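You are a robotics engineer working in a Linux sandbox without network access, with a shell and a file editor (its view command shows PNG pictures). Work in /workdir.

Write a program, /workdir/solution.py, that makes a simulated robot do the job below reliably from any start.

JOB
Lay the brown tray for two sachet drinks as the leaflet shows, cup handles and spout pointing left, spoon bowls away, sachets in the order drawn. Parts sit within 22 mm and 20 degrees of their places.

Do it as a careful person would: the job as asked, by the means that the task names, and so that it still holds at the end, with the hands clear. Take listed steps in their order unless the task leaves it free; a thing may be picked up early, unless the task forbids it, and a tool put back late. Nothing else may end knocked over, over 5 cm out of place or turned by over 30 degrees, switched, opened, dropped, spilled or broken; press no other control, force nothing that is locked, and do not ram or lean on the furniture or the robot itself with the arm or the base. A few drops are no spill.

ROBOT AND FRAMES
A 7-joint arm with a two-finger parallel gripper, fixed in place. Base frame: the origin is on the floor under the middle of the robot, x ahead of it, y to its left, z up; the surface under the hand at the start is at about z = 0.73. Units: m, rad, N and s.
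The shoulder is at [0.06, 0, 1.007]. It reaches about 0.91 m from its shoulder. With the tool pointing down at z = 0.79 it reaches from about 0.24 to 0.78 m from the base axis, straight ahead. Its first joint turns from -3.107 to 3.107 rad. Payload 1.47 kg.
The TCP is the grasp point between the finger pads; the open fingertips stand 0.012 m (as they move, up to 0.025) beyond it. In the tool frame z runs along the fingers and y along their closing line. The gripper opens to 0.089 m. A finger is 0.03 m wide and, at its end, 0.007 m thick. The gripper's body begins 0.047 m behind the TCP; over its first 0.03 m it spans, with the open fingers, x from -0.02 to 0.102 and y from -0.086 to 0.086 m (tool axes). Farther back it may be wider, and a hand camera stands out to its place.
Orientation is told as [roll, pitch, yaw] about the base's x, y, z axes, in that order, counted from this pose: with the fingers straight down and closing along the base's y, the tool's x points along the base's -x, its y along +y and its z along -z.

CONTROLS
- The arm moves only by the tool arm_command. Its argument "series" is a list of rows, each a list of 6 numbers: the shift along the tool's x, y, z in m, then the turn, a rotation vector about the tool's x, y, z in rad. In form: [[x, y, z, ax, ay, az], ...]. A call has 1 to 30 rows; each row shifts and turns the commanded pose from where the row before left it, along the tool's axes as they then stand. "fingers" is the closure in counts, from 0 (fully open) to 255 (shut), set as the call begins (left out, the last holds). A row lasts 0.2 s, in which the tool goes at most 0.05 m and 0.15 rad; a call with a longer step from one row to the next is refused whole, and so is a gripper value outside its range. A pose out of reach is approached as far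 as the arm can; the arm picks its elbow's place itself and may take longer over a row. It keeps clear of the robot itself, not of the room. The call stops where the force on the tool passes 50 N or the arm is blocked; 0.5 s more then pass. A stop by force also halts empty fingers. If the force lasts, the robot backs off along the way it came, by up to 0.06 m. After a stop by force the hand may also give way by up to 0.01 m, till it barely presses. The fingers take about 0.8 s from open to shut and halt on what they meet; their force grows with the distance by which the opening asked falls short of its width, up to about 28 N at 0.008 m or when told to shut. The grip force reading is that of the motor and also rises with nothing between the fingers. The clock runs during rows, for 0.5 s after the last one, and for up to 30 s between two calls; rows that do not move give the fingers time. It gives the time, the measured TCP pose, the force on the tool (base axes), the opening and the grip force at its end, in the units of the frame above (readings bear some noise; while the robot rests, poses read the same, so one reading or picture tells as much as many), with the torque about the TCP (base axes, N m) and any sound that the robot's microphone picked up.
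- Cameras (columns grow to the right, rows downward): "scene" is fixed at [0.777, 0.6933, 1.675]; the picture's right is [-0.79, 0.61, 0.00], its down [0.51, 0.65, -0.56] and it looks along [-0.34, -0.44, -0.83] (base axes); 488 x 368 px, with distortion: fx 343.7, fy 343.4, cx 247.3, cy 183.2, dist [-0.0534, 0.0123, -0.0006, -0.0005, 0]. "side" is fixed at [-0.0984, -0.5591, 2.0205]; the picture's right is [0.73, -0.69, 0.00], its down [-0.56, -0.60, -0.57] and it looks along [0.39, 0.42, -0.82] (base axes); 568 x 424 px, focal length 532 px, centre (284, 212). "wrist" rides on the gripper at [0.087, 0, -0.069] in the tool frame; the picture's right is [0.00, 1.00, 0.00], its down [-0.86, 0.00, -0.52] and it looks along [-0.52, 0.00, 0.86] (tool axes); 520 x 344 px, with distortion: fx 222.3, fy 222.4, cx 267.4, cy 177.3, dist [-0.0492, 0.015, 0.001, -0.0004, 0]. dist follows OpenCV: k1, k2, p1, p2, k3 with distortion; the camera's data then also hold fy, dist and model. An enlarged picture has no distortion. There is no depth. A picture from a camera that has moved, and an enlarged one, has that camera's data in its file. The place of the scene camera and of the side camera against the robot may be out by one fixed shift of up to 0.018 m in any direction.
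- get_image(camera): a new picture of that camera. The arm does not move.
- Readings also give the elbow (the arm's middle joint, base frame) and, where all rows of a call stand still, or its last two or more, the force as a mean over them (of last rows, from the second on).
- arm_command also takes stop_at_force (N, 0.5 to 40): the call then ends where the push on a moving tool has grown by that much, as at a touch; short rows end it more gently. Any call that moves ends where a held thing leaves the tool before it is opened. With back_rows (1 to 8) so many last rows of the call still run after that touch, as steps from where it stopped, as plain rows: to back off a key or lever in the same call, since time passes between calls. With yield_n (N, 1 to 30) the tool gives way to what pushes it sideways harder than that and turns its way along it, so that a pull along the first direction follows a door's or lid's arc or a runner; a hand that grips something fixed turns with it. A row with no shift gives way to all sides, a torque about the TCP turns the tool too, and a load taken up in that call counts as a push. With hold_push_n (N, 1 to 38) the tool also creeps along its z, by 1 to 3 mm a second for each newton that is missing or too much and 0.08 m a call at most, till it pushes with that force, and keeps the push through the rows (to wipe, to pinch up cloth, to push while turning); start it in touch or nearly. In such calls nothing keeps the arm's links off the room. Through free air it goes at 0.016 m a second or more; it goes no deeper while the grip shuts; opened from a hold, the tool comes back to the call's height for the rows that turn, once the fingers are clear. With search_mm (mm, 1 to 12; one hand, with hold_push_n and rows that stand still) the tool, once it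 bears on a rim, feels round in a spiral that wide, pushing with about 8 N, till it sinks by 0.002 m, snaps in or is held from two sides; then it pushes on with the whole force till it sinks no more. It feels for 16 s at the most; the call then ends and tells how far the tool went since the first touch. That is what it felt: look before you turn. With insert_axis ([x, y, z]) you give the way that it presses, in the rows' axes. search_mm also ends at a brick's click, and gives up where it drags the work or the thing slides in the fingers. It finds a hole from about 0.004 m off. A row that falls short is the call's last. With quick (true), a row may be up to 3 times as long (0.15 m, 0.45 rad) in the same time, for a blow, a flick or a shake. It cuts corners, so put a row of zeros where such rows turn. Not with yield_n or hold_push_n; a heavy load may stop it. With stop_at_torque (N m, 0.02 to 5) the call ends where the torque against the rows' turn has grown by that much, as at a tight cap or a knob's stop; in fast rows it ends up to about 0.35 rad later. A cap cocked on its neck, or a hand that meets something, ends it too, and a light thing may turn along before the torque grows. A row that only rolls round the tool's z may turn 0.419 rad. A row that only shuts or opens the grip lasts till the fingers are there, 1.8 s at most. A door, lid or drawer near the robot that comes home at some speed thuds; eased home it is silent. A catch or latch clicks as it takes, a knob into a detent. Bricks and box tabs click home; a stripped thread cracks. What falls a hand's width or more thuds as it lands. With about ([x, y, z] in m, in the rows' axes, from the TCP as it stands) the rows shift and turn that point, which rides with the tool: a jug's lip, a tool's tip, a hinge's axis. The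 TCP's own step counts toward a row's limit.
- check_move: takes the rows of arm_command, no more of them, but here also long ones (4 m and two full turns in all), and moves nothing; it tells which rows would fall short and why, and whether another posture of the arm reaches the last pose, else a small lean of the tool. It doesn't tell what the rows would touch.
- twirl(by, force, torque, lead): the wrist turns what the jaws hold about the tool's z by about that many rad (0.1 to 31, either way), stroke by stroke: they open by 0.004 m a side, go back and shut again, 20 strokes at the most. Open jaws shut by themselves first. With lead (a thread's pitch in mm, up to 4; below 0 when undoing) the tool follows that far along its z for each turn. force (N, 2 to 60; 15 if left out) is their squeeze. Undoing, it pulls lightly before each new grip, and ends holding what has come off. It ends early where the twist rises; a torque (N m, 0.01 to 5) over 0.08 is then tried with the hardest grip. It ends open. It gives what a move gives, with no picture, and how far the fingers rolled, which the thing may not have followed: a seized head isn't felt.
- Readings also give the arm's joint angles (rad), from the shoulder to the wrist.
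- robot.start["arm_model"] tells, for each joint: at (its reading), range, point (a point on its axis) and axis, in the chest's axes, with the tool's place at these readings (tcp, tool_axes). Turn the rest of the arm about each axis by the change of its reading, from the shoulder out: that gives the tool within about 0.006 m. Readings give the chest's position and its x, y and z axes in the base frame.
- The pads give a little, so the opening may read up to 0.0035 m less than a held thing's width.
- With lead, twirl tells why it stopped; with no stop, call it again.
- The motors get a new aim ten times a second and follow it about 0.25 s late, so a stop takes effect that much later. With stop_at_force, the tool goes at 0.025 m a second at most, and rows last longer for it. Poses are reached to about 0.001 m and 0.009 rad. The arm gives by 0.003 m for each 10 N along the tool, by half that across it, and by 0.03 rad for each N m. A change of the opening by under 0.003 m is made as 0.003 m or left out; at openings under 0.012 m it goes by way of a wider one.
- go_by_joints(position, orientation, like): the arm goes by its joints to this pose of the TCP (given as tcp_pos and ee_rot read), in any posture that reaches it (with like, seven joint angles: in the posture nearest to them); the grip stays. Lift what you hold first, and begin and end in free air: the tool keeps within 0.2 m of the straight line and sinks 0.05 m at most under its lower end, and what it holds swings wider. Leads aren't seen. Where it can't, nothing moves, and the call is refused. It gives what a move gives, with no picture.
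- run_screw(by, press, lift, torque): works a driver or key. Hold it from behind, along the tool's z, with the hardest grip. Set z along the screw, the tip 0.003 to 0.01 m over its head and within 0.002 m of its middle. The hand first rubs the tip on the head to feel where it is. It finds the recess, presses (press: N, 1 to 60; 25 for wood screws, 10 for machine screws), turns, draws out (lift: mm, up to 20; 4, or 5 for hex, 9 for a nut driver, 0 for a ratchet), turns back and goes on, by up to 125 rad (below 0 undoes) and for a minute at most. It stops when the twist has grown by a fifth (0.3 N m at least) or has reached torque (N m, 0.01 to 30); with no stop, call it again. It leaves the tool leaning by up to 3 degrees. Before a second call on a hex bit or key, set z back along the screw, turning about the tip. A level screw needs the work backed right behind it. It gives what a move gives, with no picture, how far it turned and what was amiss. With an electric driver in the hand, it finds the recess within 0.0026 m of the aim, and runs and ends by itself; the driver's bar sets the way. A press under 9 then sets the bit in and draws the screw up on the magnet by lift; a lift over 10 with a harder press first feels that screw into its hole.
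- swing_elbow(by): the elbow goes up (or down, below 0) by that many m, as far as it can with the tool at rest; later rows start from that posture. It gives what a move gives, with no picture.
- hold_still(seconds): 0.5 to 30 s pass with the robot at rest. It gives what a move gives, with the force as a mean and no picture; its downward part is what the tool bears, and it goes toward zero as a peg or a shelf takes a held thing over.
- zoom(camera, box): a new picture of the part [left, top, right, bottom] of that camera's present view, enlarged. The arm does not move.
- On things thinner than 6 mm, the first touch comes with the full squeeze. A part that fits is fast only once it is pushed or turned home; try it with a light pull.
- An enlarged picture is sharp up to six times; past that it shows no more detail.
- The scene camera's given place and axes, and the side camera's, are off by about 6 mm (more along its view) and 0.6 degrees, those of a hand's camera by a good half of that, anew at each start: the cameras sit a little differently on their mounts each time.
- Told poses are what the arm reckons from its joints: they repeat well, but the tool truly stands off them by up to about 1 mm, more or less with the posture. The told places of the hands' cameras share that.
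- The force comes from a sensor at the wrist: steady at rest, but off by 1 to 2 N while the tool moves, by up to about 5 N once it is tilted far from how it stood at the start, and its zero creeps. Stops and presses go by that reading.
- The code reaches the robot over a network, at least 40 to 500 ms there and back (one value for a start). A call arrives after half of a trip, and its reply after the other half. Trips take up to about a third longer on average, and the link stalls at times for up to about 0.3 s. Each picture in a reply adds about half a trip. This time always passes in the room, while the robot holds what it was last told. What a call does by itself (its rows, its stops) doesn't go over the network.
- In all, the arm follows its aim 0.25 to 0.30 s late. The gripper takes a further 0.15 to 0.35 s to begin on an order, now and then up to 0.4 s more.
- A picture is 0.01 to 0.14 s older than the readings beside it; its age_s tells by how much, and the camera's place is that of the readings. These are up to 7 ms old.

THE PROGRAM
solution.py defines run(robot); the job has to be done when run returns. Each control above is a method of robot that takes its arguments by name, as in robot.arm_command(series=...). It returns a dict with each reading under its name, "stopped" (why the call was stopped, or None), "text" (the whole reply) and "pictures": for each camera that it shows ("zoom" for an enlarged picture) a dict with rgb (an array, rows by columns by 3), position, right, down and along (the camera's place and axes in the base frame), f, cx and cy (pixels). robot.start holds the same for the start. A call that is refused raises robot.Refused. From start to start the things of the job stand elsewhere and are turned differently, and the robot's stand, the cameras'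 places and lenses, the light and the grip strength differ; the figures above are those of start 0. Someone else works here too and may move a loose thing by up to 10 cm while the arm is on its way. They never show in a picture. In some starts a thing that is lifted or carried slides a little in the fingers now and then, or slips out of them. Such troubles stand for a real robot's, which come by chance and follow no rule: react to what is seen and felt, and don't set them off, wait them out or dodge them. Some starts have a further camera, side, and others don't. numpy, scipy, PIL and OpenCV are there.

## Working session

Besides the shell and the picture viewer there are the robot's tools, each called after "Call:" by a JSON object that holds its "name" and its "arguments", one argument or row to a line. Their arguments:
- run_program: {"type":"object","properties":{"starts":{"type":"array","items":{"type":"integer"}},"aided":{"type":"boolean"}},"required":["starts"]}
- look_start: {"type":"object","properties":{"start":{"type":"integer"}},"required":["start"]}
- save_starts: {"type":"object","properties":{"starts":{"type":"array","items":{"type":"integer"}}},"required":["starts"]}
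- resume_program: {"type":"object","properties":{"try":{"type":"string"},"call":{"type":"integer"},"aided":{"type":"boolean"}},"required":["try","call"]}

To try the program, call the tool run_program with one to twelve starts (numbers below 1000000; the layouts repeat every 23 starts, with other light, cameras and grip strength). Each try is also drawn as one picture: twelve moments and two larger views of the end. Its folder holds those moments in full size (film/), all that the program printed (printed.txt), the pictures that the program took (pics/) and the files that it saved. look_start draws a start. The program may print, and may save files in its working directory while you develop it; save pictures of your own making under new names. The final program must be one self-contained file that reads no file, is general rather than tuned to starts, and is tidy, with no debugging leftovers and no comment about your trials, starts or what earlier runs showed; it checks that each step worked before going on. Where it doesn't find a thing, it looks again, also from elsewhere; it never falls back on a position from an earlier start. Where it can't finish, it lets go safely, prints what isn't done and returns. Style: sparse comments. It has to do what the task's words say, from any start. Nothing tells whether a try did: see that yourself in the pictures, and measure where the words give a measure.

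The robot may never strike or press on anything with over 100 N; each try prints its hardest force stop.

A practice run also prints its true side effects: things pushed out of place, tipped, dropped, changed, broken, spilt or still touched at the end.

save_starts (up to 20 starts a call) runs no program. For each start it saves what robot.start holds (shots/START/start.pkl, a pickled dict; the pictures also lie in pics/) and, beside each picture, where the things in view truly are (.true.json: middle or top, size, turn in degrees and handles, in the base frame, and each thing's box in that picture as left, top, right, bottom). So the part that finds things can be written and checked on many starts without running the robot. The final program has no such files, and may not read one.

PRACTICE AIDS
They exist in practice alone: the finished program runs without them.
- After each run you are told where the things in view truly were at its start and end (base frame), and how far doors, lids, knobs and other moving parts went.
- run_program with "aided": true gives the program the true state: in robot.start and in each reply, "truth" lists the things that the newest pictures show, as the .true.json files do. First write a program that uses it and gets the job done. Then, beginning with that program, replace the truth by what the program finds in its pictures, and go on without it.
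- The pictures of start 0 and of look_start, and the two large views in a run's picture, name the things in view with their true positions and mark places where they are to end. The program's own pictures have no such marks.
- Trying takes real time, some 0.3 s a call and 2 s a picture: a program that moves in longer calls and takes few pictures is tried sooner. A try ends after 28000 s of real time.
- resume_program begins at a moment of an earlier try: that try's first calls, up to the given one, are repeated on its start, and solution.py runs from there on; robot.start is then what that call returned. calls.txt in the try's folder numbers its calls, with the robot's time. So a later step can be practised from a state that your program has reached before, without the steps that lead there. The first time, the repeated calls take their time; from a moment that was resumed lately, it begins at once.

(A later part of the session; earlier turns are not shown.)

```bash
cd /workdir && cat mk.sh && wc -l src/* && cat src/a_base.py src/b_shapes.py
```

```text
cd /workdir
cat src/a_base.py src/b_shapes.py src/c_looks.py src/c_kinds.py src/d_arm.py src/e_eyes.py src/f_plan.py src/g_scene.py src/h_job.py > solution.py
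if [ "$1" = dev ]; then cat truthlib.py devhooks.py >> solution.py; fi
python3 -m py_compile solution.py; wc -l solution.py
  117 src/a_base.py
  121 src/b_shapes.py
  132 src/c_kinds.py
   37 src/c_looks.py
  111 src/d_arm.py
  105 src/e_eyes.py
   88 src/f_plan.py
  201 src/g_scene.py
  141 src/h_job.py
 1053 total
"""Lays the drinks tray for two as the leaflet shows it, finding every part with the wrist camera."""
import itertools
from contextlib import suppress
from dataclasses import dataclass, field

import cv2
import numpy as np
from scipy.optimize import least_squares
from scipy.spatial.transform import Rotation

PI = np.pi
X, Y, UP = np.eye(3)
TABLE = 0.73
TRAY_FLOOR = TABLE + 0.005
HOVER = TABLE + 0.14
OPEN, EMPTY = 0.0888, 0.002
TOOL_DOWN = np.diag([-1.0, 1.0, -1.0])


class Trouble(Exception):
    """A step did not work; the part is looked for and tried again."""


def turn(v):
    return Rotation.from_rotvec(v).as_matrix()


def rotvec(R):
    return Rotation.from_matrix(R).as_rotvec()


def rz(a):
    return turn(np.multiply.outer(a, UP))


def norm(v):
    return np.linalg.norm(v, axis=-1)


def unit(v):
    return v / norm(v)[..., None]


def heading(a):
    return np.stack([np.cos(a), np.sin(a), np.zeros_like(a)], axis=-1)


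def azimuth(v):
    return np.arctan2(v[1], v[0])


def wrap(a, period=2 * PI):
    return (a + period / 2) % period - period / 2


def around(n):
    return np.arange(n) * 2 * PI / n


def tip(angle, towards):
    """The turn that leans a downward direction by `angle` to a heading."""
    return turn(-np.multiply.outer(angle, heading(towards + PI / 2)))


def tool(camera_side, tilt=0.0, towards=0.0):
    """Tool axes: the camera at heading `camera_side`, the fingers leaning by `tilt` to heading `towards`."""
    return tip(tilt, towards) @ rz(camera_side + PI) @ TOOL_DOWN


def tip_reach(width):
    """How far the fingertips stand beyond the TCP at this opening."""
    return np.sqrt(0.055 ** 2 - (width / 2 - 0.009) ** 2) - 0.030


class Kinematics:
    def __init__(self, start):
        model, chest = start['arm_model'], np.array(start['chest position'])
        self.at = np.array(model['at'])
        self.point, self.axis = np.array(model['point']) + chest, unit(np.array(model['axis']))
        self.tcp = np.array(model['tcp']) + chest
        self.axes = Rotation.from_matrix(np.array(model['tool_axes']).T).as_matrix()
        self.cross = np.cross(np.eye(3), self.axis[:, None, :])
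        self.shoulder = self.point[1]

    def forward(self, q):
        """For many postures: TCP, tool axes, and a point on and the direction of each joint's axis."""
        d = (q - self.at)[..., None, None]
        steps = np.eye(3) + np.sin(d) * self.cross + (1 - np.cos(d)) * (self.cross @ self.cross)
        R, t = np.tile(np.eye(3), (len(q), 1, 1)), 0.0
        points, axes = np.empty((2, len(q), 7, 3))
        for i in range(7):
            points[:, i], axes[:, i] = R @ self.point[i] + t, R @ self.axis[i]
            R = R @ steps[:, i]
            t = points[:, i] - R @ self.point[i]
        return R @ self.tcp + t, R @ self.axes, points, axes

    def inverse(self, p, R):
        """Postures for many poses, and which poses are well within reach.

        The elbow stays up, and swings aside only where the last joint would come too near its stop.
        """
        low, high = [-2.4, -1.0, -1.0, 0.5, -2.9, 0.12, -99], [2.4, 1.9, 1.0, 3.0, 2.9, 2.9, 99]
        wrist = p - 0.25 * R[:, :, 2] - self.shoulder
        q = np.tile([0, 0.2, 0, 1.8, 0, 1.2, 0], (len(p), 1))
        q[:, 0] = np.arctan2(wrist[:, 1], wrist[:, 0])
        x = np.einsum('nij,ni->nj', self.forward(q)[1], R[:, :, 0])
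        q[:, 6] = np.arctan2(x[:, 1], x[:, 0])
        for free, rounds in (([0, 1, 3, 4, 5, 6], 20), ([0, 1, 2, 3, 4, 5], 10)):
            for _ in range(rounds):
                p_now, R_now, points, axes = self.forward(q)
                miss = np.hstack([p - p_now, 0.3 * rotvec(R @ R_now.transpose(0, 2, 1))])
                J = np.concatenate([np.cross(axes, p_now[:, None] - points), 0.3 * axes], axis=2)[:, free]
                step = np.linalg.solve(J @ J.transpose(0, 2, 1) + 2e-4 * np.eye(6), J @ miss[..., None])[..., 0]
                q[:, free] += step / np.maximum(1, np.abs(step).max(axis=1, keepdims=True) / 0.35)
                q = np.clip(q, low, high)
            q[:, 6] = np.clip(wrap(q[:, 6]), -2.95, 2.95)
        return q, norm(miss) < 5e-4


# Shapes: what the hand must keep clear of

@dataclass
class Solid:
    middle: np.ndarray
    half: np.ndarray
    round: bool = False
    lean: float = 0.0

    def distance(self, points):
        v = points @ turn(self.lean * Y) - self.middle
        d = np.abs(v) - self.half
        if self.round:
            d = np.stack([norm(v[..., :2]) - self.half[0], d[..., 2]], axis=-1)
        return norm(np.maximum(d, 0)) + np.minimum(d.max(axis=-1), 0)

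    def balls(self, pad=0.0):
        """Rows of x, y, z, radius that fill the solid."""
        r = self.half.min()
        steps = [np.linspace(r - h, h - r, min(5, int(np.ceil(h / r - 0.01)))) for h in self.half]
        return np.array([[*(self.middle + at), r + pad] for at in itertools.product(*steps)])


def block(*sides, **options):
    """A box from its sides in mm; a single number stands for minus to plus that much."""
    ends = np.array([s if isinstance(s, tuple) else (-s, s) for s in sides]) / 1000
    return Solid(ends.mean(axis=1), (ends[:, 1] - ends[:, 0]) / 2, **options)


def drum(radius, bottom, top):
    return block(radius, radius, (bottom, top), round=True)


FINGERTIP = np.vstack([block(15, (0, 7), (-18, 0)).balls(), block(15, (0, 12), (-40, -18)).balls()])
FINGER = np.vstack([block(15, (0, 20), (-60, -40)).balls(0.002), block(15, (8, 34), (-78, -54)).balls(0.002)])
KNUCKLE = block(15, (31, 57), (-64, -38)).balls(0.002)
PALM = np.vstack([s.balls(0.004) for s in (
    block(22, 54, (-100, -47)), block(37, 54, (-170, -96)), block(45, 45, (-300, -170)),
    block((72, 113), 17, (-100, -60)), block((30, 95), 17, (-145, -100)), block((-56, -20), 20, (-140, -85)))])
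TIPS = 2 * len(FINGERTIP)


def hand(width):
    """Balls that cover the hand in the tool's frame, those of the fingertips first."""
    shift = [0, width / 2, tip_reach(width), 0]
    moving = FINGERTIP + shift, FINGER + shift, KNUCKLE + [0, 0.33 * width, -0.28 * width, 0]
    return np.vstack([balls * [1, side, 1, 1] for balls in moving for side in (1, -1)] + [PALM])


def posed(balls, p, R):
    """The balls at each of many poses."""
    centres = balls[..., :3] @ R.transpose(0, 2, 1) + p[:, None]
    return np.concatenate([centres, np.broadcast_to(balls[..., 3:], centres[..., :1].shape)], axis=-1)


def clearance(balls, things, held=None):
    """For each set of balls, the gap to the table and the things; the fingertips may touch the grip of `held`."""
    centres, radii = balls[..., :3], balls[..., 3]
    gaps = np.minimum(0.04, centres[..., 2] - radii - TABLE + 0.006)
    for thing in things:
        near = np.nonzero(((centres - thing.p) ** 2).sum(axis=-1) < (thing.kind.extent + 0.04 + radii) ** 2)
        local = thing.local(centres[near])
        for i, solid in enumerate(thing.kind.solids):
            gap = solid.distance(local) - radii[near]
            if thing is held and i == 0:
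                gap[near[1] < TIPS] = np.inf
            gaps[near] = np.minimum(gaps[near], gap)
    return gaps.min(axis=-1)


@dataclass
class Grip:
    """A pose of the tool in a part's frame; the fingers slide in from `back` and draw the part out by `pull`."""
    p: np.ndarray
    R: np.ndarray
    opening: float
    width: float
    cost: float
    back: tuple = (0, 0, 0)
    pull: tuple = (0, 0, 0)
    skew: float = 0.0

    @property
    def release(self):
        return min(self.opening, self.width + 0.012)


def pinches(closings, opening, width, low, radius=0.0, tilts=(0, 12, 22, 32, 42, 52, -15, -30), cost=0.0, pull=0.01):
    """Grips on upright faces `radius` from the middle, closing along given headings, with the tips down to `low`."""
    grips = []
    for closing, side, tilt in itertools.product(np.radians(closings), (PI / 2, -PI / 2), np.radians(tilts)):
        R = tool(closing + side, tilt, closing + side)
        pad = radius * heading(closing) + (low + 0.015 * (abs(np.sin(tilt)) + np.cos(tilt))) * UP
        grips.append(Grip(pad - (tip_reach(width) - 0.015) * R[:, 2], R, opening, width,
                          cost + max(tilt, -2.5 * tilt), pull=pull * UP))
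    return grips


def saucer_grips():
    """One finger slides in under the rim from the side, the other lies on it."""
    grips = []
    for way, side, (tilt, cost) in itertools.product(around(24), (PI / 2, -PI / 2), ((0.87, 0), (0.75, 0.6))):
        R = tool(way + side, tilt, way)
        up = np.sin(tilt) * UP + np.cos(tilt) * heading(way)
        depth = (0.013 - 0.007 * np.sin(tilt)) / np.cos(tilt)
        p = 0.0145 * UP - 0.0725 * heading(way) + (depth - tip_reach(0.016)) * R[:, 2] + 0.008 * up
        grips.append(Grip(p, R, 0.016, 0.006, cost, back=-0.025 * heading(way) + 0.001 * UP))
    return grips


def spoon_grips():
    """Across the bowl, from beyond its tip; a little askew only where the arm reaches no other way."""
    grips = []
    for slope, side, skew in itertools.product(np.radians([50, 35, 65, 80, 95, 110]), (PI, 0), (0, 0.15, -0.15, 0.28, -0.28)):
        R = tool(side, slope, PI) @ turn(skew * X)
        p = 0.006 * np.array([-np.cos(slope), 0, np.sin(slope)]) - (tip_reach(0.038) - 0.009) * R[:, 2]
        grips.append(Grip(p, R, 0.05, 0.038, abs(slope - 0.87) + 0.6 * (side == 0) + 20 * abs(skew),
                          back=-0.03 * R[:, 2], pull=(0.03, 0, 0), skew=skew))
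    return grips
```

```bash
cd /workdir && cat src/c_looks.py src/c_kinds.py src/d_arm.py
```

```text
# Looks: what the camera should see. A colour is (log green, log blue/green, log red/green), less that of the table.

def edges(points, normals, contrast, signed=True, drop=0):
    """Rows of edge tests: a point in mm, the way out of the thing, and weights for the colour step into it.

    Where the wall below an edge has the thing's own colour and faces the camera, the outline lies `drop` mm lower.
    """
    points = np.array(points, float)
    rest = np.tile([*contrast, signed, drop / 1000], (len(points), 1))
    return np.hstack([points / 1000, np.broadcast_to(unit(np.array(normals, float)), points.shape), rest])


def circle(radius, z, n=8):
    return radius * heading(around(n) + 0.1) + z * UP


def ring(radius, z, contrast, n=32, **options):
    return edges(circle(radius, z, n), circle(1, 0, n), contrast, **options)


def sides(start, end, n, across, contrast, **options):
    """A straight edge and its mirror image across the axis `across`."""
    points = np.linspace(start, end, n)
    return np.vstack([edges(points, across, contrast, **options),
                      edges(points * (1 - 2 * across), -across, contrast, **options)])


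def oblong(x, y, z, n, contrast, **options):
    return np.vstack([sides((x, -0.85 * y, z), (x, 0.85 * y, z), n, X, contrast, **options),
                      sides((-0.85 * x, y, z), (0.85 * x, y, z), n, Y, contrast, **options)])


def patches(points, colour):
    """Rows of colour tests: a point in mm, the colour expected there and its spread."""
    return np.hstack([np.array(points) / 1000, np.tile(np.ravel(colour), (len(points), 1))])


# The things of the job. A thing's frame sits in the middle of its foot, a spoon's in the middle of its bowl.

@dataclass(eq=False)
class Kind:
    """`turns` counts the headings that look alike; `seats` tells how high it stands on or in other kinds."""
    name: str
    turns: int
    solids: list
    edges: list
    patches: list
    grips: list = ()
    yaws: tuple = (0,)
    seats: dict = field(default_factory=dict)
    sag: float = 0.0
    gaps: tuple = (0.0035, 0.0018, 0.001)

    def __post_init__(self):
        self.edges, self.patches = np.float32(np.vstack(self.edges)), np.float32(np.vstack(self.patches))
        self.extent = max(norm(np.abs(s.middle) + s.half) for s in self.solids)
        self.middle = self.edges[:, :3].mean(axis=0)
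        if self.grips:
            self.seats[TRAY] = TRAY_FLOOR - TABLE


@dataclass(eq=False)
class Thing:
    kind: Kind
    p: np.ndarray
    R: np.ndarray
    score: float = 0.0

    @property
    def yaw(self):
        return azimuth(self.R[:, 0])

    def world(self, points):
        return np.asarray(points) @ self.R.T + self.p

    def local(self, points):
        return (points - self.p) @ self.R

    def offset(self, other):
        """How far it would have to move, and to turn about the vertical, to stand like another."""
        return norm(other.p - self.p), wrap(other.yaw - self.yaw, 2 * PI / self.kind.turns) * (self.kind.turns != ROUND)

    def near(self, other, distance, angle):
        shift, twist = self.offset(other)
        return shift < distance and abs(twist) < angle

    def covers(self, points):
        """Whether points lie over or under the first solid."""
        solid = self.kind.solids[0]
        flat = (points - self.p) @ rz(self.yaw) * [1, 1, 0]
        return solid.distance(flat + solid.middle[2] * UP) < 0


ROUND = 24
HALF_TURN = around(24)[:12]
SPOON_HANDLE, LEAFLET_LEAN = 0.145, 0.47
KNOB_GRIPS = pinches(range(0, 180, 15), 0.036, 0.015, 0.0135)

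CHINA, PAPER = ((0.15, 0.16, -0.06), (0.9, 0.13, 0.08)), ((0.2, 0.28, -0.08), (0.9, 0.13, 0.08))
STEEL, BLACK = ((-0.5, 0.34, -0.13), (1.1, 0.17, 0.1)), ((-1.25, 0.34, -0.11), (0.7, 0.2, 0.12))
BLUE, DEEP_BLUE = ((-0.35, 0.78, -0.48), (0.6, 0.33, 0.3)), ((-1.5, 0.75, -0.35), (0.8, 0.33, 0.35))
WOOD, BROWN = ((-0.2, -0.08, 0.08), (1.0, 0.16, 0.09)), ((-0.8, 0.12, 0.1), (0.7, 0.3, 0.22))
GLOOM = ((-2.4, 0.1, 0.0), (1.1, 0.6, 0.4))
FLAVOURS = {'orange': ((-0.6, -0.7, 0.5), (1.2, 0.6, 0.3)), 'lemon': ((-0.2, -1.1, 0.08), (1.2, 0.75, 0.2)),
            'berry': ((-1.2, 0.8, 0.42), (1.2, 0.55, 0.35))}
PALER, GREYER, BLUER, DARKER = (6, 14, -14), (0, 7, -12), (0, 4, -4), (-5, 0, 0)

TRAY = Kind(
    'tray', 2, [block(146, 226, (-9, -6)), block((-146, -137), 225, (0, 20)), block((137, 146), 225, (0, 20)),
                block(145, (-226, -217), (0, 20)), block(145, (217, 226), (0, 20))],
    [oblong(142.5, 222.5, 18, 16, (-1.5, 0, 10))], [patches(1000 * oblong(134, 214, 10, 4, DARKER)[:, :3], BROWN)],
    yaws=np.linspace(-0.35, 0.35, 13), gaps=(0.007, 0.0045))
LEAFLET = Kind(
    'leaflet', 1, [block((0, 195), 211, (0, 4)), block((0, 40), 211, (0, 298), lean=LEAFLET_LEAN),
                   block((70, 195), 211, (0, 130)), block((125, 165), 211, (0, 255))],
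    [edges(np.linspace((0, -200, 0), (0, 200, 0), 20), -X, PALER), sides((5, 210, 10), (65, 210, 128), 10, Y, (4, 6, 0))],
    [patches([(25, y, 50) for y in (-206, -194, -4, 194, 206)] + [(2, y, 4) for y in (-150, -50, 50, 150)], PAPER)],
    yaws=np.linspace(-0.42, 0.42, 15), gaps=(0.007, 0.004, 0.002))
BEAKER = Kind(
    'spoon beaker', ROUND, [drum(42, 0, 100)], [ring(37, 100, (-6, 0, 0)), ring(41.5, 100, (5, 15, 25), signed=False)],
    [patches(circle(17, 85), GLOOM), patches(circle(39.5, 100), WOOD)])
HOLDER = Kind(
    'sachet holder', 2, [block(37, 50, (0, 32))], [oblong(37, 50, 32, 8, (-3, 5, 0), drop=32)],
    [patches([(x, y, 32) for x in (-34, 34) for y in (-45, -16, 16, 45)] + [(0, -45, 32), (0, 45, 32)], BLACK)],
    yaws=HALF_TURN)
SPOON = Kind(
    'spoon', 1, [drum(15, -7, 1), block(27, 7, (-6, 1)), block((-146, -27), 6, (-5, 6))],
    [edges(circle(1, 0, 30) @ [[29.5, 0, -1.6], [0, 19, 0], [0, 0, 0]], circle(1, 0, 30) * [19, 29.5, 0], GREYER),
     sides((-34, 4, 3), (-43, 3.5, 5), 2, Y, (3, 6, 10), signed=False),
     sides((-52, 3.3, 6), (-130, 7.6, 0), 9, Y, (3, 6, 10), signed=False)],
    [patches(circle(12, 0), STEEL)], spoon_grips(), around(60))
SAUCER = Kind(
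    'saucer', ROUND, [drum(73, 0, 18)], [ring(73.6, 17.5, PALER, 48)], [patches(circle(62, 14, 12), CHINA)],
    saucer_grips(), sag=0.05)
CUP = Kind(
    'cup', 1, [drum(47, 0, 60), block((45, 75), 8, (14, 56))],
    [ring(47, 60, PALER), ring(42, 60, (-8, -14, 14), 16), sides((53, 7.5, 55), (70, 7.5, 51), 5, Y, (4, 10, -10))],
    [patches(circle(44.5, 60), CHINA), patches([(56, 0, 56), (62, 0, 56), (68, 0, 54)], CHINA)],
    pinches(range(60, 301, 20), 0.032, 0.007, 0.036, radius=0.0425, tilts=(0, 12, 22)), seats={SAUCER: 0.005})
POT = Kind(
    'pot', 1, [drum(35, 0, 92), block((-72, -33), 5, (18, 86)), block((33, 66), 6, (40, 89))],
    [ring(32.5, 92, GREYER), ring(30, 92, DARKER, 16), sides((-44, 5, 80), (-67, 5, 78), 6, Y, (-2, 6, -8)),
     sides((46, 4, 68), (61, 4, 84), 2, Y, GREYER)],
    [patches(circle(22, 92), STEEL), patches([(-45, 0, 82), (-55, 0, 82), (-66, 0, 80), (-70, 0, 74)], BLACK)],
    pinches(range(45, 136, 15), OPEN, 0.069, 0.062) + pinches(range(45, 136, 15), OPEN, 0.069, 0.073, cost=0.5))
POT_LID = Kind(
    'pot lid', ROUND, [drum(8, 11, 27), drum(34, 0, 10)], [ring(34, 7.3, GREYER), ring(7.5, 27, DARKER, 10)],
    [patches(circle(24, 9), STEEL), patches(circle(3, 27, 3), BLACK)], KNOB_GRIPS, seats={POT: 0.086})
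BOWL = Kind(
    'sugar bowl', ROUND, [drum(29, 0, 55)], [ring(29, 55, (0, 3, -6)), ring(25, 55, (-3, 0, 3))],
    [patches(circle(27, 55), BLUE), patches(circle(13, 55), DEEP_BLUE)],
    pinches(range(0, 180, 15), 0.076, 0.058, 0.026) + pinches(range(0, 180, 15), 0.07, 0.058, 0.039, cost=0.6))
BOWL_LID = Kind(
    'sugar lid', ROUND, [drum(8, 11, 27), drum(29, 0, 10)], [ring(29.1, 7.3, BLUER, 48)],
    [patches(circle(20, 9), BLUE), patches(circle(11, 10, 5), BLUE)], KNOB_GRIPS, seats={BOWL: 0.049})
RACK = Kind(
    'rack', 2, [block(37, 46, (0, 32))],
    [oblong(36.7, 46, 32, 4, (4, 15, 25), signed=False)]
    + [oblong(33.7, 7.1, 32, 4, DARKER) + np.r_[0, y, np.zeros(9)] for y in (-0.032, 0, 0.032)],
    [patches([(x, y, 32) for x in (-24, -8, 8, 24) for y in (-16, 16)], WOOD)],
    pinches([0], OPEN, 0.074, 0.014) + pinches([90], 0.057, 0.052, 0.023, cost=2.5), HALF_TURN)
SACHETS = {flavour: Kind(
    f'{flavour} sachet', 2, [block(33, 4.5, (0, 82))],
    [sides((29, 0, 42), (29, 0, 73), 8, X, towards), edges(np.linspace((-26, 0, 75.5), (26, 0, 75.5), 10), UP, towards)],
    [patches([(x, 0, z) for x in (-26, 26) for z in (45, 55, 65)] + [(-12, 0, 71), (12, 0, 71)], FLAVOURS[flavour])],
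    pinches([90], 0.022, 0.006, 0.054, tilts=(0, 12, 22, 32, -12, -24), pull=0.032), HALF_TURN, {HOLDER: 0.004, RACK: 0.004})
    for flavour, towards in (('orange', (0, -3, 4)), ('lemon', (0, -3, 0)), ('berry', (0, 2, 5)))}


# Motion

class Arm:
    def __init__(self, robot):
        self.robot, self.model = robot, Kinematics(robot.start)
        self.read(robot.start)
        self.trail = [(self.p, self.R)]

    def read(self, reply):
        self.p, self.q = np.array(reply['tcp_pos']), np.array(reply['joint angles'])
        self.R = Rotation.from_euler('xyz', reply['ee_rot']).as_matrix() @ TOOL_DOWN
        self.width = reply['width']
        return not reply.get('stopped')

    def move(self, points, axes=None, step=0.035, **options):
        """Goes straight from point to point; tells whether the tool got there."""
        way = list(zip(points, [self.R] * len(points) if axes is None else axes))
        rows, marks, p, R = [], [], self.p, self.R
        for leg, (p_next, R_next) in enumerate(way):
            spin = rotvec(R.T @ R_next)
            n = int(max(norm(p_next - p) / step, norm(spin) / 0.13)) + 1
            rows += [np.r_[(p_next - p) @ R @ turn(spin * i / n), spin] / n for i in range(n)]
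            marks += [(p + (p_next - p) * (i + 0.5) / n, leg) for i in range(n)]
            p, R = p_next, R_next
        calls = np.array_split(np.array(rows), (len(rows) + 29) // 30)
        arrived = all(self.read(self.robot.arm_command(series=series.tolist(), **options)) for series in calls)
        self.trail += way if arrived else way[:min(marks, key=lambda mark: norm(mark[0] - self.p))[1]]
        return arrived

    def back_up(self, keep=1, **options):
        """Goes back the way it came, to the last of the first `keep` poses since it travelled."""
        self.move(*zip(*self.trail[keep - 1:][::-1]), **options)
        del self.trail[keep:]

    def rise(self):
        self.move([self.p + max(0.05, HOVER - self.p[2]) * UP], step=0.015)

    def feel(self, points, axes=None, force=5, step=0.005):
        """Goes slowly and stops at a touch."""
        return self.move(points, axes, step, stop_at_force=force)

    def grip(self, width):
        counts = int(np.interp(width, [0, 0.0192, 0.044, OPEN], [255, 200, 128, 0]))
        self.read(self.robot.arm_command(series=[[0] * 6] * 2, fingers=counts))
        return self.width

    def swing(self, q):
        (p,), (R,), _, _ = self.model.forward(q[None])
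        angles = Rotation.from_matrix(R @ TOOL_DOWN).as_euler('xyz')
        return self.read(self.robot.go_by_joints(position=p.tolist(), orientation=angles.tolist(), like=q.tolist()))

    def room(self, q, balls, things, held=None):
        """The clearance of the hand and the forearm in many postures."""
        p, R, joints, _ = self.model.forward(q)
        forearm = np.linspace(joints[:, 3], joints[:, 5], 6, axis=1)
        forearm = np.concatenate([forearm, np.full((len(q), 6, 1), 0.07)], axis=2)
        return clearance(np.concatenate([posed(balls, p, R), forearm], axis=1), things, held)

    def rate(self, paths, R, balls, things, held=None):
        """For many short paths: a cost that grows as reach and room get tight, and the first postures."""
        n, k = paths.shape[:2]
        ends = self.model.inverse(paths[:, [0, -1]].reshape(-1, 3), np.repeat(R, 2, axis=0))
        q, reached = ends[0].reshape(n, 2, 7), ends[1].reshape(n, 2).all(axis=1)
        good = np.nonzero(reached & (np.abs(q[:, 0] - q[:, 1]).max(axis=1) < 1.2) & (q[..., 1].min(axis=1) > -0.6))[0]
        balls = np.broadcast_to(balls, (n, *balls.shape[-2:]))[good]
        gap = self.room(q[good, 1], balls, things, held)
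        for i in range(k - 1):
            gap = np.minimum(gap, clearance(posed(balls, paths[good, i], R[good]), things, held))
        cost = np.full(n, np.inf)
        cost[good] = np.where(gap > 0, 3 * np.maximum(0, 1 - gap / 0.008) ** 2, np.inf) - 10 * gap
        return cost + 0.1 * np.abs(q[:, 0, 6]) + 0.2 * np.abs(q[:, 0, 4]), q[:, 0]

    def travel(self, q, things):
        """Swings the empty hand to a posture, drawing the arm in on the way where that keeps it clear."""
        balls = hand(self.width)
        wanted = min(0.025, self.room(np.array([self.q, q]), balls, things).min() - 0.003)
        for tuck, stops in itertools.product((0, 0.15, 0.3, 0.5, 0.8), ([(self.q + q) / 2], [self.q, q])):
            stops = [np.r_[s[0], max(s[1] - tuck, min(s[1], -0.4)), s[2:]] for s in stops] if tuck else []
            way = np.linspace([self.q, *stops], [*stops, q], 25).reshape(-1, 7)
            if self.room(way, balls, things).min() > wanted:
                break
        else:
            raise Trouble('no free way for the hand')
        if not all(self.swing(stop) for stop in [*stops, q]):
            raise Trouble('the arm was stopped on its way')
        self.trail = [(self.p, self.R)]

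    def carry_way(self, start, R_start, end, R_end, balls, things):
        """A low and free way for a held part that turns it about the vertical; None if there is none."""
        change = Rotation.from_matrix(R_end @ R_start.T).as_quat()
        twist = wrap(2 * np.arctan2(change[2], change[3]))
        rest = rotvec(R_start.T @ rz(-twist) @ R_end)
        share = np.linspace(0, 1, 21)
        flat = np.array([start, end]) * [1, 1, 0]
        middle = flat.mean(axis=0)
        vias = [[middle], [[0.42, middle[1], 0]], [[0.5, start[1], 0]], [[0.45, start[1], 0], [0.45, end[1], 0]]]
        spins = (twist, twist - np.copysign(2 * PI, twist))
        for rise in np.arange(0.04, 0.21, 0.02):
            for via, spin in itertools.product(vias, spins):
                corners = np.vstack([flat[0], via, flat[1]]) + (max(start[2], end[2]) + rise) * UP
                run = np.r_[0, np.cumsum(norm(np.diff(corners, axis=0)) + 1e-4)]
                points = np.column_stack([np.interp(share * run[-1], run, c) for c in corners.T])
                axes = rz(share * spin) @ R_start @ turn(np.outer(share, rest))
                if clearance(posed(balls, points, axes), things).min() < 0.014:
                    continue
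                q, reached = self.model.inverse(points, axes)
                if reached.all() and np.abs(np.diff(q, axis=0)).max() < 0.6 and self.room(q, balls, things).min() > 0.01:
                    return points, axes
        return None
```

```bash
cd /workdir && cat src/e_eyes.py src/f_plan.py
```

```text
# Seeing

class View:
    def __init__(self, picture):
        logs = np.log(cv2.GaussianBlur(picture['rgb'].astype(np.float32), (0, 0), 0.8) + 6)
        self.colours = logs @ np.float32([[0, 0, 1], [1, -1, -1], [0, 1, 0]])
        self.p, self.R = np.array(picture['position']), np.column_stack([picture[k] for k in ('right', 'down', 'along')])
        self.f, self.centre = picture['f'], np.array([picture['cx'], picture['cy']])


def grid(middle, reach, step):
    """Places on a level around a point."""
    x, y = np.meshgrid(*[np.arange(-r, r + step / 2, step) for r in np.broadcast_to(reach, 2)])
    return middle + np.column_stack([x.ravel(), y.ravel(), 0 * x.ravel()])


def poses(places, axes):
    """Every place with each of the axes."""
    return np.repeat(places, len(axes), axis=0), np.tile(np.float32(axes), (len(places), 1, 1))


class Eyes:
    """Fits the looks of things to pictures."""

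    def __init__(self):
        self.mount = np.zeros(6)
        self.table = np.zeros(3, np.float32)

    def project(self, view, points):
        p, R = view.p + view.R @ self.mount[:3], view.R @ turn(self.mount[3:])
        v = (points - p.astype(points.dtype)) @ R.astype(points.dtype)
        return v[..., :2] * (view.f / np.maximum(v[..., 2:], 0.01)) + view.centre.astype(points.dtype)

    def sample(self, view, points):
        """The colours at rows of points; not a number outside the picture."""
        pixels = self.project(view, np.float32(points))
        return cv2.remap(view.colours, np.float32(pixels), None, cv2.INTER_LINEAR, borderValue=(np.nan,) * 3) - self.table

    def score(self, views, kind, p, R, gap, every=1):
        """For many poses, from 0 to 1: how well the colours, and the steps `gap` to either side of the edges, fit."""
        tests, spots = kind.edges[::every], kind.patches[::every]
        p, axes = np.float32(p)[:, None], np.float32(R).transpose(0, 2, 1)
        points, normals, inner = tests[:, :3] @ axes + p, tests[:, 3:6] @ axes, spots[:, :3] @ axes + p
        fits = []
        for view in views:
            at = points
            if tests[:, 10].any():
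                facing = ((np.float32(view.p) - points) * normals).sum(axis=-1) > 0
                at = points - (facing * tests[:, 10])[..., None] * axes[:, 2:]
            step = (self.sample(view, at - gap * normals) - self.sample(view, at + gap * normals)) * tests[:, 6:9]
            step = np.where(tests[:, 9] > 0, step.sum(axis=-1), norm(step))
            off = (self.sample(view, inner) - spots[:, 3:6]) / spots[:, 6:]
            fits.append(np.hstack([step / (1 + np.abs(step)), 1 / (1 + (off ** 2).sum(axis=-1) ** 2)]))
        fit = np.nansum(fits, axis=0) / np.maximum(1, np.isfinite(fits).sum(axis=0))
        return fit[:, :len(tests)].mean(axis=1) * (0.2 + 0.8 * fit[:, len(tests):].mean(axis=1))

    def refine(self, views, thing, loose=False):
        """Climbs to the best fit nearby; the thing slides on its level unless it is `loose`."""
        kind, p, R = thing.kind, thing.p, thing.R
        free = [1, 1, loose, loose, loose, kind.turns != ROUND or loose and R[2, 2] < 0.9]
        moves = np.array(list(itertools.product(*[(0, -1, 1) if f else (0,) for f in free])), float)
        radius, gaps = norm(kind.edges[:, :3] - kind.middle).mean(), np.array(kind.gaps)
        for gap, step in [*zip(gaps, gaps / 2), (gaps[-1], gaps[-1] / 5)]:
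            spins = turn(moves[:, 3:] * step / radius)
            for _ in range(12):
                places = p + R @ kind.middle + step * moves[:, :3] - spins @ R @ kind.middle
                scores = self.score(views, kind, places, spins @ R, float(gap))
                best = scores.argmax()
                p, R = places[best], spins[best] @ R
                if best == 0:
                    break
        return Thing(kind, p, Rotation.from_matrix(R).as_matrix(), scores[best])

    def search(self, views, kind, p, R, count=3, **options):
        """The best fits that grow from a great many poses, the best first."""
        if len(p) > 600:
            chunks = np.array_split(np.arange(len(p)), len(p) // 20000 + 1)
            rough = np.concatenate([self.score(views, kind, p[i], R[i], kind.gaps[0], every=3) for i in chunks])
            keep = np.argsort(-rough)[:np.clip(len(p) // 25, 600, 6000)]
            p, R = p[keep], R[keep]
        scores, found = self.score(views, kind, p, R, kind.gaps[0]), []
        while len(found) < count and np.isfinite(scores.max()):
            best = scores.argmax()
            axes = rz(around(48 if kind in (CUP, POT) else 1)) @ R[best]
            spun = self.score(views, kind, *poses(p[[best]], axes), 0.002)
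            found.append(self.refine(views, Thing(kind, p[best], axes[spun.argmax()]), **options))
            scores[(norm(p - p[best]) < 0.012) & (R[:, :, 2] @ R[best, :, 2] > 0.9)] = -np.inf
        return sorted(found, key=lambda thing: -thing.score)

    def calibrate(self, views, lid):
        """Finds how the camera truly sits on the hand: so that all views agree on where a lid is."""
        middle = lid.kind.middle
        for _ in range(2):
            fits = [self.search([v], lid.kind, *poses(grid(lid.p, 0.02, 0.002), [lid.R]), count=1)[0] for v in views]
            seen = [(v, self.project(v, fit.world(middle))) for v, fit in zip(views, fits) if fit.score > 0.35]

            def misses(x):
                self.mount, lid.p[:2] = x[:6], x[6:]
                errors = [(self.project(v, lid.world(middle)) - pixel) / v.f / 0.001 for v, pixel in seen]
                return np.r_[np.ravel(errors), x[:3] / 0.006, x[3:6] / 0.008]

            misses(least_squares(misses, np.r_[self.mount, lid.p[:2]], loss='soft_l1', x_scale=0.001).x)
        return len(seen) >= 5


# Choosing how to take a part and how to set it down

@dataclass
class Plan:
    grip: Grip
    posture: np.ndarray
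    R: np.ndarray
    approach: np.ndarray
    pull: np.ndarray
    carry: tuple
    lower: tuple
    leave: np.ndarray


def ways_down(kind, grip, goal):
    """Ways to set a part down: the TCP's points and axes, the way out of the open fingers, and a cost."""
    if kind is SPOON:
        return spoon_ways_down(grip, goal)
    shifts, tilts = np.zeros((1, 3)), np.eye(3)[None]
    if kind in SACHETS.values():
        # One corner dips into the slot, finds its end, and the sachet then straightens up against it.
        tilts = turn(np.outer([0.28, 0.28, 0.28, 0, 0], Y))
        shifts = np.array([[26, 0, 34], [26, 0, 22], [32.5, 0, 22], [35.5, 0, 21], [34.3, 0, 0]]) / 1000 - tilts @ (0.0325 * X)
    return [(goal.p + (shifts + tilts @ grip.p) @ F.T, F @ tilts @ grip.R, F @ grip.back, 0.0)
            for F in goal.R @ rz(around(kind.turns))]


def spoon_ways_down(grip, goal):
    """The handle's end meets the tray first; the bowl then comes down on an arc, pivoting between the pads."""
    R = grip.R @ turn(-grip.skew * X)
    p, slope, ways = R @ (grip.p @ grip.R), np.arccos(-R[2, 2]), []
    end = goal.world([-SPOON_HANDLE, 0, 0]) * [1, 1, 0] + (TRAY_FLOOR + 0.005) * UP
    for tilt in np.radians([48, 40, 32, 24, 16]):
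        if 0 <= slope - tilt < 1.12:
            F = goal.R @ turn((tilt - slope) * Y)
            rises = np.linspace(max(slope - tilt, 0.06), 0.06, 8)
            arc = end + SPOON_HANDLE * np.column_stack([np.cos(rises), 0 * rises, np.sin(rises)]) @ goal.R.T
            ways.append((arc + F @ p, np.tile(F @ R, (8, 1, 1)), np.zeros(3), slope - tilt))
    return ways


def ways_up(part, p, R):
    """Poses over which the carrying can begin; the part may lean toward the robot as it rises, to stay in reach."""
    pivot = p - 0.09 * part.R[:, 0] if part.kind is SPOON else part.p
    return [(pivot + F @ (p - pivot), F @ R) for F in tip([0, 0.15, 0.3], azimuth(p))]


def make_plan(arm, part, goal, things, failed):
    """The cheapest way to take the part to its goal; grips like those that have `failed` cost more."""
    kind, grips = part.kind, part.kind.grips
    others = [t for t in things if t is not part]
    R = part.R @ np.array([g.R for g in grips])
    spots, backs = part.world([g.p for g in grips]), np.array([g.back for g in grips]) @ part.R.T
    hands = np.array([hand(g.opening) for g in grips])
    outside = spots + backs
    hover = outside + np.maximum(0.03, HOVER - outside[:, 2:]) * UP
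    approaches = np.stack([hover, (hover + outside) / 2, outside + 0.015 * UP, outside, spots], axis=1)
    costs, postures = arm.rate(approaches, R, hands, things, part)
    costs += [g.cost for g in grips] + 0.1 * np.abs(postures - arm.q).max(axis=1)
    for grip in failed:
        costs += [2 / (1 + 3 * np.linalg.norm(g.R - grip.R)) for g in grips]

    usable = [i for i in np.argsort(costs) if np.isfinite(costs[i])]
    for first in range(0, len(usable), 10):
        options = [(i, *way) for i in usable[first:first + 10] for way in ways_down(kind, grips[i], goal)]
        if not options:
            continue
        index, lowers, axes, outs, extra = map(np.array, zip(*options))
        leaves = (lowers[:, -1] + outs)[:, None] + np.outer([0.002, 0.03, 0.07], UP)
        paths = np.concatenate([leaves[:, ::-1], lowers[:, :1], lowers[:, -1:]], axis=1)
        total, down = arm.rate(paths, axes[:, -1], np.array([hand(grips[i].release) for i in index]), others)
        total += costs[index] + extra + 0.1 * np.abs(down - postures[index]).max(axis=1)
        for j in [j for j in np.argsort(total) if np.isfinite(total[j])][:6]:
            i = index[j]
            if clearance(posed(hand(grips[i].width), lowers[j], axes[j]), others).min() < 0:
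                continue
            load = np.vstack([s.balls() for s in kind.solids])
            load = np.vstack([load, load - [0, 0, kind.sag, 0]])
            load[:, :3] = (load[:, :3] - grips[i].p) @ grips[i].R
            load = np.vstack([hand(grips[i].width), load])
            pull = spots[i] + part.R @ grips[i].pull
            for start in ways_up(part, pull, R[i]):
                carry = arm.carry_way(*start, lowers[j, 0], axes[j, 0], load, others)
                if carry:
                    return Plan(grips[i], postures[i], R[i], approaches[i], pull, carry, (lowers[j], axes[j]), leaves[j, 0])
    raise Trouble(f'no way to move the {kind.name}')
```

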